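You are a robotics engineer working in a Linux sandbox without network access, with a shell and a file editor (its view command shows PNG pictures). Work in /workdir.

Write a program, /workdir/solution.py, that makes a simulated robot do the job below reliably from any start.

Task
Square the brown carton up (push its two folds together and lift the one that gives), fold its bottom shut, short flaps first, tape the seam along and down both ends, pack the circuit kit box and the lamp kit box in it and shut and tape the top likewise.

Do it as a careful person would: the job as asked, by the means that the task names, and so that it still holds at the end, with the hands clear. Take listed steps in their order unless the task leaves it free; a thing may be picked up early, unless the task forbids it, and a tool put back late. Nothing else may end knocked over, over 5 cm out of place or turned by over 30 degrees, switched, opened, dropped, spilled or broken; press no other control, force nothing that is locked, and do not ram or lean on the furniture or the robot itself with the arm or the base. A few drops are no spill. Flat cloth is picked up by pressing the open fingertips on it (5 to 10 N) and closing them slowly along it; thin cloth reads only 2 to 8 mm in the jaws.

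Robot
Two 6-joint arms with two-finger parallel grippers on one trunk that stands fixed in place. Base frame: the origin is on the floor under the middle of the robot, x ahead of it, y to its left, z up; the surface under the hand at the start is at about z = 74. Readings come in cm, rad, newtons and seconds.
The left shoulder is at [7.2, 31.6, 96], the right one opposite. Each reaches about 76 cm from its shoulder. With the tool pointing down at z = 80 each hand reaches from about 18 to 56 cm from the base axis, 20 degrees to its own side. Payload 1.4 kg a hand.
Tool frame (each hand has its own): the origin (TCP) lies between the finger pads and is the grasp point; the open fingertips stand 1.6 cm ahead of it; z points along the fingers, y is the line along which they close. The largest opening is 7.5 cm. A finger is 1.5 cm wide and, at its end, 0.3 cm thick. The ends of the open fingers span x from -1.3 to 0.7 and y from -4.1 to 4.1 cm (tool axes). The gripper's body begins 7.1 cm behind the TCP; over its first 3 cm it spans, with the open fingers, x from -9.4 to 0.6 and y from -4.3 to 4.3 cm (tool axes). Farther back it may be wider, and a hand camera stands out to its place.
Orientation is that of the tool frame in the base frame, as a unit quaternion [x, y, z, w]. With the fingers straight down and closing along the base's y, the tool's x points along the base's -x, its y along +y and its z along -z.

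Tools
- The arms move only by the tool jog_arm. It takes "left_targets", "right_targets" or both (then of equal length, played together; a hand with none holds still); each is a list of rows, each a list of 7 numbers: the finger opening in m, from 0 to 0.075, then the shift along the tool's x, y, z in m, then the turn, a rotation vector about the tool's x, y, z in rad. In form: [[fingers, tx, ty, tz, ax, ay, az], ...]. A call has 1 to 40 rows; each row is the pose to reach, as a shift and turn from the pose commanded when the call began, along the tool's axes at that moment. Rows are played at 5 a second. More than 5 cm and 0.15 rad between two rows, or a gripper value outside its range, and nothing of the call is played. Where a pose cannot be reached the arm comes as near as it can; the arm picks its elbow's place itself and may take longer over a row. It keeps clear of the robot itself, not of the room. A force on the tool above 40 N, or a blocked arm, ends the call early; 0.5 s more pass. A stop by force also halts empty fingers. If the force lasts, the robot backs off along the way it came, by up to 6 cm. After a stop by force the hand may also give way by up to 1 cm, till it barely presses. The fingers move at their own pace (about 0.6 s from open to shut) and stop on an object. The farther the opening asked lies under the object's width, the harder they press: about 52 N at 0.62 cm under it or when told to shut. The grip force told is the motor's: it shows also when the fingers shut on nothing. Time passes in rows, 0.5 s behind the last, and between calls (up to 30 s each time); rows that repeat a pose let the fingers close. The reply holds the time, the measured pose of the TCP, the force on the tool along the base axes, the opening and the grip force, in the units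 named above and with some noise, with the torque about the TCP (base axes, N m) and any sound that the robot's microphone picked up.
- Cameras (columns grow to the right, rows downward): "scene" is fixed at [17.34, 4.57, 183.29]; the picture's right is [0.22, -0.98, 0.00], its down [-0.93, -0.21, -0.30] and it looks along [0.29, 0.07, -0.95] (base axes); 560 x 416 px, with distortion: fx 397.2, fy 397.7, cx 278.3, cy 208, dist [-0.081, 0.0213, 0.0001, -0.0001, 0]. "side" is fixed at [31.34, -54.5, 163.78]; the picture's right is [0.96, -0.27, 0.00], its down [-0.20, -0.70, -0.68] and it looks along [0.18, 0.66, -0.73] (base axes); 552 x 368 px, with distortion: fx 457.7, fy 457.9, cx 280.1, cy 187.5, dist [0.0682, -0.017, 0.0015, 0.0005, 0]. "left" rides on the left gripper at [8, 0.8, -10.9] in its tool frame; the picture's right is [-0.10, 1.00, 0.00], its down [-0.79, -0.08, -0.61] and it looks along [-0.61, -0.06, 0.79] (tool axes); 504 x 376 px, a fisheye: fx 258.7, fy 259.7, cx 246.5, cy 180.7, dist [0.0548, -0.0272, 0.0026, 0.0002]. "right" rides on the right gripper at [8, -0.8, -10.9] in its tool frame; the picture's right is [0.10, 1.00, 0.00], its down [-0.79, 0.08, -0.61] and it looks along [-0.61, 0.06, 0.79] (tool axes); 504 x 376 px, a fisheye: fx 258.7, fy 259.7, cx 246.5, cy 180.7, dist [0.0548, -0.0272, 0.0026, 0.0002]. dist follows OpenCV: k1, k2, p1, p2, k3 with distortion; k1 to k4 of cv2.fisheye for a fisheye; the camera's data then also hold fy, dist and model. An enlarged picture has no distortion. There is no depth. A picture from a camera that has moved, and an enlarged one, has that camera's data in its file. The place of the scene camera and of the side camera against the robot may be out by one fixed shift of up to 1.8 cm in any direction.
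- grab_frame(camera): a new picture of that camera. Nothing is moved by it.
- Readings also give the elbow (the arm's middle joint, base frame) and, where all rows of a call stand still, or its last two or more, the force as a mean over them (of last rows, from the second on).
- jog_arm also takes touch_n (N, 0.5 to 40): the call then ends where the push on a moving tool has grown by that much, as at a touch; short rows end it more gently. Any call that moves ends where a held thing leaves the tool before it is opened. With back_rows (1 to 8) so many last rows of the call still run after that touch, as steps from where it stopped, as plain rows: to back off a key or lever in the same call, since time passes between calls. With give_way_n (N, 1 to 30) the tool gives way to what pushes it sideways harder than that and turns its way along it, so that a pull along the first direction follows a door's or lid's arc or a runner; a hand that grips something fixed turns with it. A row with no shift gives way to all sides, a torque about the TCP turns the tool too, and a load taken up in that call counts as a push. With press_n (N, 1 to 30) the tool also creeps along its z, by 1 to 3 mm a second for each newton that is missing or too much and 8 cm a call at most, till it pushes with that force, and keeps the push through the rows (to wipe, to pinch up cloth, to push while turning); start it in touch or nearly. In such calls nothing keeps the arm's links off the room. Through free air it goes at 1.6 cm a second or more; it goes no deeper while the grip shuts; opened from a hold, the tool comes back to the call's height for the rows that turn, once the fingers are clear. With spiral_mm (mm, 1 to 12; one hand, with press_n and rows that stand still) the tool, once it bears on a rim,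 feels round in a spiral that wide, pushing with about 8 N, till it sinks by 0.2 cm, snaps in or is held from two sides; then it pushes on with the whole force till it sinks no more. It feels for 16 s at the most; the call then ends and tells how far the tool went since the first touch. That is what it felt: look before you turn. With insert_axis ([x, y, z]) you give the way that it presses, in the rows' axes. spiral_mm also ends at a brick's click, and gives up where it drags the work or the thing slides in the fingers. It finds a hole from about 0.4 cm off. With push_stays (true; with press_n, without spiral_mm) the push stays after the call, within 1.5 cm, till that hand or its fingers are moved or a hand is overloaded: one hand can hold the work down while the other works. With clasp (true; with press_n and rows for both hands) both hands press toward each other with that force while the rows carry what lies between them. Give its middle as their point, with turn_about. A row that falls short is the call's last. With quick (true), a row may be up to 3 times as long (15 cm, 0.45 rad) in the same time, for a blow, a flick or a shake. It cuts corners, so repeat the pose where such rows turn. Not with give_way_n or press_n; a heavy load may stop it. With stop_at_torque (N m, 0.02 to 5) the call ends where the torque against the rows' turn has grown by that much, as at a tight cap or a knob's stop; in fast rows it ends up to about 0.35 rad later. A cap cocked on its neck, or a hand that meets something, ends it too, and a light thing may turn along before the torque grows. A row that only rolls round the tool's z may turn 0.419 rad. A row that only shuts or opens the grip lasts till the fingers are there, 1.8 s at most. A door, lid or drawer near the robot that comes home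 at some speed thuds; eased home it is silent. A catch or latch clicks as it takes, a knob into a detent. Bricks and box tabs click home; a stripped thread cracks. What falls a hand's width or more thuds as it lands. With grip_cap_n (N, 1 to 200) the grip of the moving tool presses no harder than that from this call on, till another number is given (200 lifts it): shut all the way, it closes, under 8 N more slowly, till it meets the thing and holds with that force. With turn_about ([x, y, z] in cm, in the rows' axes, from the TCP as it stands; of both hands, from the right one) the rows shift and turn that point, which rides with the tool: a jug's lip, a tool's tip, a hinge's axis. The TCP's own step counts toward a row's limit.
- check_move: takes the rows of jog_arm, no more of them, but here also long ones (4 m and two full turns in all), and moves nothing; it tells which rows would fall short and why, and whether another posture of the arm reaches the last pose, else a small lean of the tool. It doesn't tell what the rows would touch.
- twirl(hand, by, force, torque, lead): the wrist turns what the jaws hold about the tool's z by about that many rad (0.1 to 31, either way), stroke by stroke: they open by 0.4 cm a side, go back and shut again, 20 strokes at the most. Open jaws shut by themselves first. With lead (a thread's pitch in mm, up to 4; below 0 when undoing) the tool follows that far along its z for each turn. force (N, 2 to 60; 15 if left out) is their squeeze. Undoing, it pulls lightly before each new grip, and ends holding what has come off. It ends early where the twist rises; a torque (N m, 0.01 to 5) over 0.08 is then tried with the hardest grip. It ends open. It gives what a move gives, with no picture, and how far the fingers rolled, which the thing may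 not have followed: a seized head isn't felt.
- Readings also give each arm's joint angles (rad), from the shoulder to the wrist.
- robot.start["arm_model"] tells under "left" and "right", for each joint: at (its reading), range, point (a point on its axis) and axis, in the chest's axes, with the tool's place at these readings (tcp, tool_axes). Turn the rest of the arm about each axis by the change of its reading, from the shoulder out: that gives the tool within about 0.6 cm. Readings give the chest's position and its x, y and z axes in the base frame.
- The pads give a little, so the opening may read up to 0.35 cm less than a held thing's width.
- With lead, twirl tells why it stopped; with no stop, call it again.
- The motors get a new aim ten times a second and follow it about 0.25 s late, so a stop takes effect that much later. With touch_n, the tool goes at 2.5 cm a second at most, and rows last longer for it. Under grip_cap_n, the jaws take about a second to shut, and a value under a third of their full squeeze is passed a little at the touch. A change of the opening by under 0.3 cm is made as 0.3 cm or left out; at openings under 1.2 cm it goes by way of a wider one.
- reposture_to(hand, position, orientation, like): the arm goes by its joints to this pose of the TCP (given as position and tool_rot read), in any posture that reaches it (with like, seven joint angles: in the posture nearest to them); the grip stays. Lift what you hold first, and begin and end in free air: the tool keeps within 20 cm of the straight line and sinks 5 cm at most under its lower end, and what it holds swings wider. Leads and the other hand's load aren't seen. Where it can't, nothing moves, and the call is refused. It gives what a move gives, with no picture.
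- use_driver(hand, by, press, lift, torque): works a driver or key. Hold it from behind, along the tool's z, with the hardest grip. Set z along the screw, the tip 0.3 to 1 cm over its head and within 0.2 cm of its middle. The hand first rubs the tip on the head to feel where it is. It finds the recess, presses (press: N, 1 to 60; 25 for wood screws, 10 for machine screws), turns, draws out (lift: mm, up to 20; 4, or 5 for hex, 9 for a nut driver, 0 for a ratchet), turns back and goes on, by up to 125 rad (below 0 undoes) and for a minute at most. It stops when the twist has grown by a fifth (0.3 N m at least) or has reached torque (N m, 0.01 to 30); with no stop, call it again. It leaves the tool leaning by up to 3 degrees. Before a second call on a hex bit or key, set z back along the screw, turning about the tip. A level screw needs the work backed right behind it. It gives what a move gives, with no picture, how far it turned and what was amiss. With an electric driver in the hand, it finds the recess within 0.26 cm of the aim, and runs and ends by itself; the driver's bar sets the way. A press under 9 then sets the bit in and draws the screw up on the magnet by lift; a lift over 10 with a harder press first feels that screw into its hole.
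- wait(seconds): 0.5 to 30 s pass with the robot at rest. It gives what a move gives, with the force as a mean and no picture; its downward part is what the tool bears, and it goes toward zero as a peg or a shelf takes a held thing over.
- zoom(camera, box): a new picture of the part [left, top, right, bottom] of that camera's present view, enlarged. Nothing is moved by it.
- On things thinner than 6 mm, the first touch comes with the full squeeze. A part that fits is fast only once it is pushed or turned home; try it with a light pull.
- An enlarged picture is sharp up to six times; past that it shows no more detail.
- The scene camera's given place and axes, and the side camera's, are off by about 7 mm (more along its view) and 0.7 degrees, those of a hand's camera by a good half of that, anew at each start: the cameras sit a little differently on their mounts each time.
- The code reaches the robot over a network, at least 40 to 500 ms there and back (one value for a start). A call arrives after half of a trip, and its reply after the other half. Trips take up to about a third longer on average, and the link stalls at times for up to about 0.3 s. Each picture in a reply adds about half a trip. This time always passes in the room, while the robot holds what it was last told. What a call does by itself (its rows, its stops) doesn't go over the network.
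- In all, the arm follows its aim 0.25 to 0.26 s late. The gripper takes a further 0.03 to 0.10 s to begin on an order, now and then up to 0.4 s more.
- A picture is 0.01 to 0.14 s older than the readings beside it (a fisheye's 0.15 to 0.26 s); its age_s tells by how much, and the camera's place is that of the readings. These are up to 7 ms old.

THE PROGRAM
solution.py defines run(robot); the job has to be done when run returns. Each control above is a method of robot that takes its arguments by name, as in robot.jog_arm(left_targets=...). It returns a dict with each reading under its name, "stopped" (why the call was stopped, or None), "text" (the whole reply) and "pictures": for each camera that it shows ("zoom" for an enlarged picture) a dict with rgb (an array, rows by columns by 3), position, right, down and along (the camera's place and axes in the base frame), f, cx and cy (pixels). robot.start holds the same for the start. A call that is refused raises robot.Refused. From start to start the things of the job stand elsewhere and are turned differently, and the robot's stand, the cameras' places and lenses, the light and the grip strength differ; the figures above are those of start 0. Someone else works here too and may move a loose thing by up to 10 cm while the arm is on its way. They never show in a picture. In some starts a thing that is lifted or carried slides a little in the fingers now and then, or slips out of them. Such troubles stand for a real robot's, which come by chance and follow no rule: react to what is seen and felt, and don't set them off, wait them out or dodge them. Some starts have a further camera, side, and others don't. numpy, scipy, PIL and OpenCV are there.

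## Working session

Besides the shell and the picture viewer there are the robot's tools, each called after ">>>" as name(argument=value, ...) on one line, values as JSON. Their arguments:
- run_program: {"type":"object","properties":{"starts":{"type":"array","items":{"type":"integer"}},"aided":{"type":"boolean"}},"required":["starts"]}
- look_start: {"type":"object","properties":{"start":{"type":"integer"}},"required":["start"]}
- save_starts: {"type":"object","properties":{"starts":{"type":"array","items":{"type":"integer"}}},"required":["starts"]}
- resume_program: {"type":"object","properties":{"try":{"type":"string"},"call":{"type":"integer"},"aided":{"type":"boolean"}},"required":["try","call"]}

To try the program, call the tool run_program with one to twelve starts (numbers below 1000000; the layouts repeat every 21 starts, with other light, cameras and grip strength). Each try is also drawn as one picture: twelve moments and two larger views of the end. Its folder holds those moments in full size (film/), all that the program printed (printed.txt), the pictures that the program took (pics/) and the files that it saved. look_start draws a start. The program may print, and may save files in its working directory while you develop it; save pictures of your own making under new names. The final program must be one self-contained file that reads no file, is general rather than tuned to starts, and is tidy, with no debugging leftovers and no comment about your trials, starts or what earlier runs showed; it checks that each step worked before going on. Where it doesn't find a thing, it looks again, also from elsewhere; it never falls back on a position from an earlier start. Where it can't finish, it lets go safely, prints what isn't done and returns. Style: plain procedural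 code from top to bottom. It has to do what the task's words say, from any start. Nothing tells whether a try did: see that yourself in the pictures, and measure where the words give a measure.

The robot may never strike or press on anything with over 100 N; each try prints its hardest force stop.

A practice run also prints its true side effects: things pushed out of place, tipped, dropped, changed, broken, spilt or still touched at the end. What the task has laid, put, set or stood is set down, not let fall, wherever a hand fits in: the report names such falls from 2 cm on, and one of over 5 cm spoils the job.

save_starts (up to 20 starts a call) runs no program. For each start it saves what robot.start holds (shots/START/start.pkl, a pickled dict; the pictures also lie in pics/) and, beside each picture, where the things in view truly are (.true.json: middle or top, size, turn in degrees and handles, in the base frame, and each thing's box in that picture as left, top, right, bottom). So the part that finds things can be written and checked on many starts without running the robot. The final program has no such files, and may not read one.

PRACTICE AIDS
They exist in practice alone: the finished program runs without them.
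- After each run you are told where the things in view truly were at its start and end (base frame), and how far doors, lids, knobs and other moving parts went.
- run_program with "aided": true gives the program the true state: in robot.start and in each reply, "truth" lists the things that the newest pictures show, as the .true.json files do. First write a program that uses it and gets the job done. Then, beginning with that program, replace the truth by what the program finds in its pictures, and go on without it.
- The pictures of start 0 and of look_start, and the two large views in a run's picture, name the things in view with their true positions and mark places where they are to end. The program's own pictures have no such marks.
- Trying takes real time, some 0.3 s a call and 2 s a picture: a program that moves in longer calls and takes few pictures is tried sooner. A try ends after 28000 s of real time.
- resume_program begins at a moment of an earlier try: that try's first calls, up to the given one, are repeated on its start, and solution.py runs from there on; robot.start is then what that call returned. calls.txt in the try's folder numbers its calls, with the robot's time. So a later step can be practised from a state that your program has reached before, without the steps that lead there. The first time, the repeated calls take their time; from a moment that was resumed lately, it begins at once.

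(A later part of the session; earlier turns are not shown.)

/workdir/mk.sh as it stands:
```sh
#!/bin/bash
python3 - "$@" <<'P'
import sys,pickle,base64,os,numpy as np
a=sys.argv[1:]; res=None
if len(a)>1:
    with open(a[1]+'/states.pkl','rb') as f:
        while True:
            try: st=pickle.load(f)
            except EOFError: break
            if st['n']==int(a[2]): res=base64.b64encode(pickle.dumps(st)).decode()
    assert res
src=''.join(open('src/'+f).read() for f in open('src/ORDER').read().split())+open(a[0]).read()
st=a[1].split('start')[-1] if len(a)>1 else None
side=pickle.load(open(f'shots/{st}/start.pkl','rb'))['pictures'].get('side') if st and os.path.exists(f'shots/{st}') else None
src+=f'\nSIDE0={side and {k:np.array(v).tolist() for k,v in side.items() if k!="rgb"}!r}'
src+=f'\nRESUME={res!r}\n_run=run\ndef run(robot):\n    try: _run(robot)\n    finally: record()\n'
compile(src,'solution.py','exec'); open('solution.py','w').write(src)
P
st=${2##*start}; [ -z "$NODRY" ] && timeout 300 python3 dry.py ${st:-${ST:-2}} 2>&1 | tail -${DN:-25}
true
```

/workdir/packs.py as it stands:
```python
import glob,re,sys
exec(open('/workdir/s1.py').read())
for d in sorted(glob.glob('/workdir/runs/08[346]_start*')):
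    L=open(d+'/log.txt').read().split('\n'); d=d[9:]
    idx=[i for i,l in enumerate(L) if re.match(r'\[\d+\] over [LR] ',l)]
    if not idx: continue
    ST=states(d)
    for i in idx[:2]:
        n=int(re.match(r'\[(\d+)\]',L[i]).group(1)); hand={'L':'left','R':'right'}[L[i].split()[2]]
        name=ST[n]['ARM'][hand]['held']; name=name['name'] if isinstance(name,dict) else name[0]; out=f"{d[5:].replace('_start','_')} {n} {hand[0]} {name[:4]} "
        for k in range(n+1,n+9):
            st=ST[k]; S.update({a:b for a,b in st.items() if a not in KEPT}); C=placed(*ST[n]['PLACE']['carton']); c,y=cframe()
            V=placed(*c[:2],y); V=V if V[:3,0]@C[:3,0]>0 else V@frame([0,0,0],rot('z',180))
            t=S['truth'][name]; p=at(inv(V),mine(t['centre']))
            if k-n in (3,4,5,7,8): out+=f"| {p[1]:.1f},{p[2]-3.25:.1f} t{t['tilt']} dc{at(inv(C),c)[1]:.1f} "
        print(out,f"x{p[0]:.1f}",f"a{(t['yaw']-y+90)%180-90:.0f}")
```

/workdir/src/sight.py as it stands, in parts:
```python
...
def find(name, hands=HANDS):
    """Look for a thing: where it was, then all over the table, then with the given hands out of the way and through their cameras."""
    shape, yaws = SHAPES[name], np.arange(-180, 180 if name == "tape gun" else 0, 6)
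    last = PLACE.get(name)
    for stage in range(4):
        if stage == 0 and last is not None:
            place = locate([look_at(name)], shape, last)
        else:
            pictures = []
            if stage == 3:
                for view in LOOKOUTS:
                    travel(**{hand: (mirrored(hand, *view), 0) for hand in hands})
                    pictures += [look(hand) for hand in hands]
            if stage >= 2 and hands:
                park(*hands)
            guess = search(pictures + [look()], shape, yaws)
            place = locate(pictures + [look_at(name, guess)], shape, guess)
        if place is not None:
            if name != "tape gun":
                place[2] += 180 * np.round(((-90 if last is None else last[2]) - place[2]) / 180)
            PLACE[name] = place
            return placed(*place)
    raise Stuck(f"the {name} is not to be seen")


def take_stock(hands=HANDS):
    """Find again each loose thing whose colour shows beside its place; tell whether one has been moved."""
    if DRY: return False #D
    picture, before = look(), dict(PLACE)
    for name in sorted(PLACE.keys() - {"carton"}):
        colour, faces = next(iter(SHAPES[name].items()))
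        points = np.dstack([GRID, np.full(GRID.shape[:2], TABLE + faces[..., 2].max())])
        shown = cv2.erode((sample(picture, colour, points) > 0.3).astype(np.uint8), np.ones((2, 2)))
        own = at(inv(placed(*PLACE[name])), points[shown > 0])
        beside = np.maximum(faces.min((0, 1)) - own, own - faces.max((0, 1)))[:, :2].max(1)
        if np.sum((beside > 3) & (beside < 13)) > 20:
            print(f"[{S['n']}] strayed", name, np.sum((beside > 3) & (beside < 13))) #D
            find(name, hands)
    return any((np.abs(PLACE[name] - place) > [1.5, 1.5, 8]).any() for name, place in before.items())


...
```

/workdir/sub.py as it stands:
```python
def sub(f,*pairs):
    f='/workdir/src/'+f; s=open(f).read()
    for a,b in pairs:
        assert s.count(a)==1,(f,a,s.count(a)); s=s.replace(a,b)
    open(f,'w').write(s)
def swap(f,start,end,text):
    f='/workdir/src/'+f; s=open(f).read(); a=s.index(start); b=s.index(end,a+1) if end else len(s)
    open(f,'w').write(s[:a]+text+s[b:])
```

>>> run_program(starts=[6,7], aided=true)

```text
start 6: the program ran to its end; ended at 820 s after 375 calls; force stops 0; side effects: none; picture: runs/092_start6/film.png
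truly, at the start (base frame, cm): circuit kit box middle [57.8, 31.5, 77.2], turned -2.0 degrees; brown carton inside top [47.5, 14.5, 81.8], turned -90.0 degrees; lamp kit box middle [50.6, 43.7, 77.2], turned -52.0 degrees; brown carton back bottom flap middle [43.1, -0.5, 75.1], turned to 0.0 degrees (shut 90.0, open 0.0); brown carton right bottom flap middle [43.5, -4.0, 74.4], turned to -0.0 degrees (shut 90.0, open 0.0); brown carton front bottom flap middle [43.1, 14.5, 74.2], turned to 0.0 degrees (shut 90.0, open 0.0); brown carton back wall middle [52.0, -0.5, 75.1], turned to 178.0 degrees (shut 90.0, open 0.0); brown carton left bottom flap middle [43.5, 18.0, 74.8], turned to 0.0 degrees (shut 90.0, open 0.0); brown carton right wall middle [52.0, -4.0, 74.4], turned to 2.0 degrees (shut 90.0, open 0.0); brown carton left wall middle [52.0, 18.0, 74.8], turned to 2.0 degrees (shut 90.0, open 0.0); brown carton back top flap middle [60.9, -0.5, 75.1], turned to 0.0 degrees (shut 90.0, open 0.0); brown carton right top flap middle [60.5, -4.0, 74.4], turned to -0.0 degrees (shut 90.0, open 0.0); red tape gun middle [55.4, -24.6, 76.9], turned 10.0 degrees; brown carton front top flap middle [60.9, 14.5, 74.2], turned to 0.0 degrees (shut 90.0, open 0.0); brown carton left top flap middle [60.5, 18.0, 74.8], turned to 0.0 degrees (shut 90.0, open 0.0)
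truly, at the end (base frame, cm): brown carton middle [43.1, -3.0, 79.2], turned 9.0 degrees; circuit kit box middle [43.5, -15.9, 78.0], turned -171.0 degrees; brown carton inside top [44.3, -10.6, 74.8], turned 9.0 degrees; lamp kit box middle [43.0, -8.6, 78.0], turned -169.0 degrees; brown carton left top flap middle [37.1, -11.7, 83.9], turned to 90.0 degrees (shut 90.0, open 0.0); brown carton back wall middle [45.7, -18.2, 79.2], turned to 90.9 degrees (shut 90.0, open 0.0); brown carton left wall middle [33.4, -12.3, 79.2], turned to 89.1 degrees (shut 90.0, open 0.0); brown carton back top flap middle [45.1, -14.4, 84.3], turned to 89.9 degrees (shut 90.0, open 0.0)
truly, parts that move: brown carton back bottom flap turns from 90 (shut) to 0 (open) degrees: 0 at the start, -1.7 to 90.3 on the way, 90 at the end; brown carton right bottom flap turns from 90 (shut) to 0 (open) degrees: -0 at the start, -0.1 to 119.8 on the way, 89.7 at the end; brown carton front bottom flap turns from 90 (shut) to 0 (open) degrees: 0 at the start, -0.6 to 90.3 on the way, 90 at the end; brown carton back wall turns from 90 (shut) to 0 (open) degrees: 178 at the start, 45 to 178 on the way, 90.9 at the end; brown carton left bottom flap turns from 90 (shut) to 0 (open) degrees: 0 at the start, 0 to 124.7 on the way, 89.7 at the end; brown carton right wall turns from 90 (shut) to 0 (open) degrees: 2 at the start, 2 to 135 on the way, 89.1 at the end; brown carton left wall turns from 90 (shut) to 0 (open) degrees: 2 at the start, 2 to 135 on the way, 89.1 at the end; brown carton back top flap turns from 90 (shut) to 0 (open) degrees: 0 at the start, -1 to 90.3 on the way, 89.9 at the end

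start 7: the program ran to its end; ended at 873 s after 406 calls; force stops 0; side effects: none; picture: runs/092_start7/film.png
truly, at the start (base frame, cm): brown carton middle [52.0, 4.5, 74.2], turned -90.0 degrees; circuit kit box middle [60.1, 20.4, 77.2], turned -3.0 degrees; brown carton inside top [47.5, 4.5, 81.8], turned -90.0 degrees; lamp kit box middle [52.5, 42.1, 77.2], turned 51.0 degrees; brown carton back bottom flap middle [43.1, -10.5, 75.1], turned to 0.0 degrees (shut 90.0, open 0.0); brown carton front bottom flap middle [43.1, 4.5, 74.2], turned to 0.0 degrees (shut 90.0, open 0.0); brown carton right bottom flap middle [43.5, -14.0, 74.4], turned to -0.0 degrees (shut 90.0, open 0.0); brown carton left bottom flap middle [43.5, 8.0, 74.8], turned to 0.0 degrees (shut 90.0, open 0.0); brown carton back wall middle [52.0, -10.5, 75.1], turned to 178.0 degrees (shut 90.0, open 0.0); brown carton right wall middle [52.0, -14.0, 74.4], turned to 2.0 degrees (shut 90.0, open 0.0); brown carton left wall middle [52.0, 8.0, 74.8], turned to 2.0 degrees (shut 90.0, open 0.0); brown carton back top flap middle [60.9, -10.5, 75.1], turned to 0.0 degrees (shut 90.0, open 0.0); brown carton right top flap middle [60.5, -14.0, 74.4], turned to -0.0 degrees (shut 90.0, open 0.0); brown carton front top flap middle [60.9, 4.5, 74.2], turned to 0.0 degrees (shut 90.0, open 0.0); brown carton left top flap middle [60.5, 8.0, 74.8], turned to 0.0 degrees (shut 90.0, open 0.0)
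truly, at the end (base frame, cm): brown carton middle [44.1, -8.7, 79.2], turned 9.0 degrees; circuit kit box middle [44.4, -14.5, 78.0], turned -168.0 degrees; brown carton inside top [45.3, -16.3, 74.8], turned 9.0 degrees; lamp kit box middle [45.3, -21.5, 78.0], turned -171.0 degrees; brown carton left top flap middle [38.1, -17.5, 83.9], turned to 90.0 degrees (shut 90.0, open 0.0); brown carton left wall middle [34.4, -18.2, 79.2], turned to 89.5 degrees (shut 90.0, open 0.0); brown carton back top flap middle [46.1, -20.1, 84.3], turned to 90.1 degrees (shut 90.0, open 0.0); brown carton back wall middle [46.7, -23.9, 79.2], turned to 90.5 degrees (shut 90.0, open 0.0); brown carton left bottom flap middle [38.1, -17.5, 74.5], turned to 89.7 degrees (shut 90.0, open 0.0); red tape gun middle [56.0, -34.6, 76.9], turned 8.0 degrees; brown carton back bottom flap middle [46.1, -20.1, 74.2], turned to 90.0 degrees (shut 90.0, open 0.0); brown carton front top flap middle [44.7, -12.5, 84.3], turned to 90.3 degrees (shut 90.0, open 0.0); brown carton right top flap middle [52.7, -15.1, 83.9], turned to 90.0 degrees (shut 90.0, open 0.0)
truly, parts that move: brown carton back bottom flap turns from 90 (shut) to 0 (open) degrees: 0 at the start, -1.8 to 90.3 on the way, 90 at the end; brown carton front bottom flap turns from 90 (shut) to 0 (open) degrees: 0 at the start, -0.1 to 90.3 on the way, 90 at the end; brown carton right bottom flap turns from 90 (shut) to 0 (open) degrees: -0 at the start, -0 to 121.3 on the way, 89.7 at the end; brown carton left bottom flap turns from 90 (shut) to 0 (open) degrees: 0 at the start, 0 to 122.5 on the way, 89.7 at the end; brown carton back wall turns from 90 (shut) to 0 (open) degrees: 178 at the start, 45 to 178 on the way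, 90.5 at the end; brown carton right wall turns from 90 (shut) to 0 (open) degrees: 2 at the start, 2 to 135.1 on the way, 89.5 at the end; brown carton left wall turns from 90 (shut) to 0 (open) degrees: 2 at the start, 2 to 135.1 on the way, 89.5 at the end; brown carton back top flap turns from 90 (shut) to 0 (open) degrees: 0 at the start, -0.2 to 90.3 on the way, 90.1 at the end
```

```bash
cd /workdir; grep -E "====|\*\*|!!|STOP|Stopped|strayed|heard|find |SHORT|resync|DROP" runs/092_start6/log.txt | cut -c1-140; echo; grep -E "\*\*|!!|STOP|Stopped|strayed|heard|find |SHORT|resync|DROP" runs/092_start7/log.txt | cut -c1-140; cat tapes.py
```

```text
==== [0] find the things
==== [39] square the carton up
==== [81] stand it bottom up
==== [90] fold the bottom shut
==== [130] tape the bottom
[181] heard snap
==== [197] pack the kit boxes
[198] strayed tape gun 414
[266] ** lamp kit box moved 1.2,0.4,0.0 tilt 0
==== [269] fold the top shut
==== [309] tape the top
[360] heard snap

==== [0] find the things
[194] heard snap
[210] strayed tape gun 425
[295] ** circuit kit box moved 1.1,0.2,0.0 tilt 0
[390] heard snap
import glob,re
for d in sorted(glob.glob('runs/08[346]_start*'),key=lambda d:(d[5:8],int(d.split('start')[1]))):
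    cur=None
    for l in open(d+'/log.txt'):
        m=re.match(r'\[(\d+)\] (ready|press [-\d.]+|up|high|over|land|press|top|held|edge|corner|down|tilt) (roller true (\S+) l(\S+) read (\S+) l(\S+) F(\S+) dc(\S+) z(\S+) y(\S+))? ?(.*)',l)
        if not m or not m.group(3): continue
        tag=m.group(2); snd=m.group(12); n=len(re.findall('rip',snd))
        if tag=='ready': cur=f"{d[5:]:12s}{m.group(1):>4s} h{m.group(4).split(',')[2]} y{m.group(4).split(',')[1]} "; 
        if cur is None: continue
        if tag.startswith('press '): cur+=f"{tag[6:-2]}{'*'*n} "
        elif tag=='up': cur+=f"u{m.group(4).split(',')[0][1:]}/{m.group(4).split(',')[2]}{'*'*n} "
        elif tag=='high': cur+=f"H{'*'*n} "
        elif tag=='over': cur+=f"O{'*'*n} | "
        elif tag=='edge': cur+=f"y{m.group(4).split(',')[1]} "
        elif tag=='down': cur+=f"d{m.group(4).split(',')[2]}{'*'*n} "
        elif tag=='tilt':
            cur+='S' if 'snap' in snd else 't'
            if 'snap' in snd: print(cur); cur=None
    if cur: print(cur,'...')
```

View /workdir/runs/092_start6/film.png

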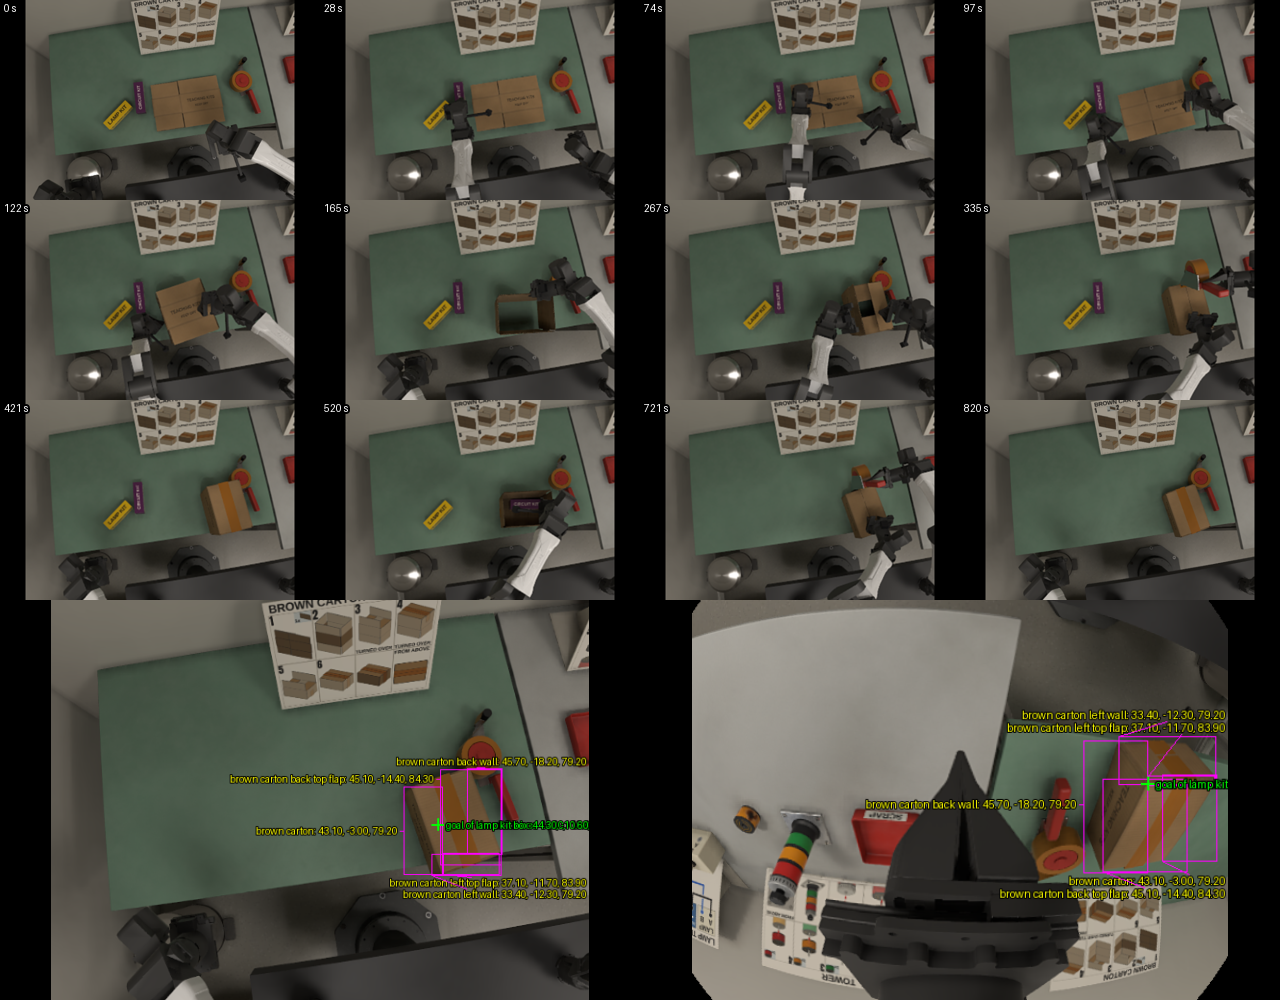

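```bash
cd /workdir; python3 - <<'E'
from sub import *
sub('sight.py',("    for stage in range(4):\n        if stage == 0","    for stage in range(4 if hands else 2):\n        if stage == 0"),("if stage >= 2 and hands:","if stage >= 2:"),
("""            find(name, hands)
    return any(""","""            with contextlib.suppress(Stuck):
                find(name, hands)
    return any("""))
E
sed -i "s#glob.glob('runs/08\[346\]_start\*')#glob.glob('runs/'+__import__('sys').argv[1]+'_start*')#" tapes.py packs.py
cat > ev.sh <<'E'
#!/bin/bash
# events of a batch: ev.sh 093
for d in $(ls -d runs/$1_start* | sort -t t -k3 -n); do echo "== ${d##*/} $(grep -c . $d/log.txt)"; grep -E "\*\*|!!|STOP|Stopped|heard|find .* took|SHORT|resync|DROP|far flap|line up" $d/log.txt | grep -v "heard snap" | cut -c1-${W:-130} | head -${N:-8}; done
E
chmod +x ev.sh; ./mk.sh none.py | tail -1; python3 tapes.py 092
```

```text
dry ok, calls to 257
092_start6   148 h-3.2 y-0.9 4 7* u12.6/-1.8* u12.5/-1.2 u7.8/1.2* H O | y-1.2 -4 -7* d-3.6 d-5.0* tS
092_start6   327 h-3.9 y-0.5 4 7* u12.8/-2.5 u12.5/-1.3* u8.5/0.9* H O | y-0.3 -4 -7* d-3.2* d-4.9* tS
092_start7   161 h-4.0 y0.9 4 7* u12.7/-2.5* u12.7/-1.3* u7.6/1.2* H O | y0.0 -4 -7* d-2.8 d-4.7* tS
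092_start7   355 h-3.5 y0.5 4 7* u12.5/-2.6 u12.4/-1.5* u11.6/0.4* H O | y0.0 -4 -7* d-3.4 d-5.0* tS
```

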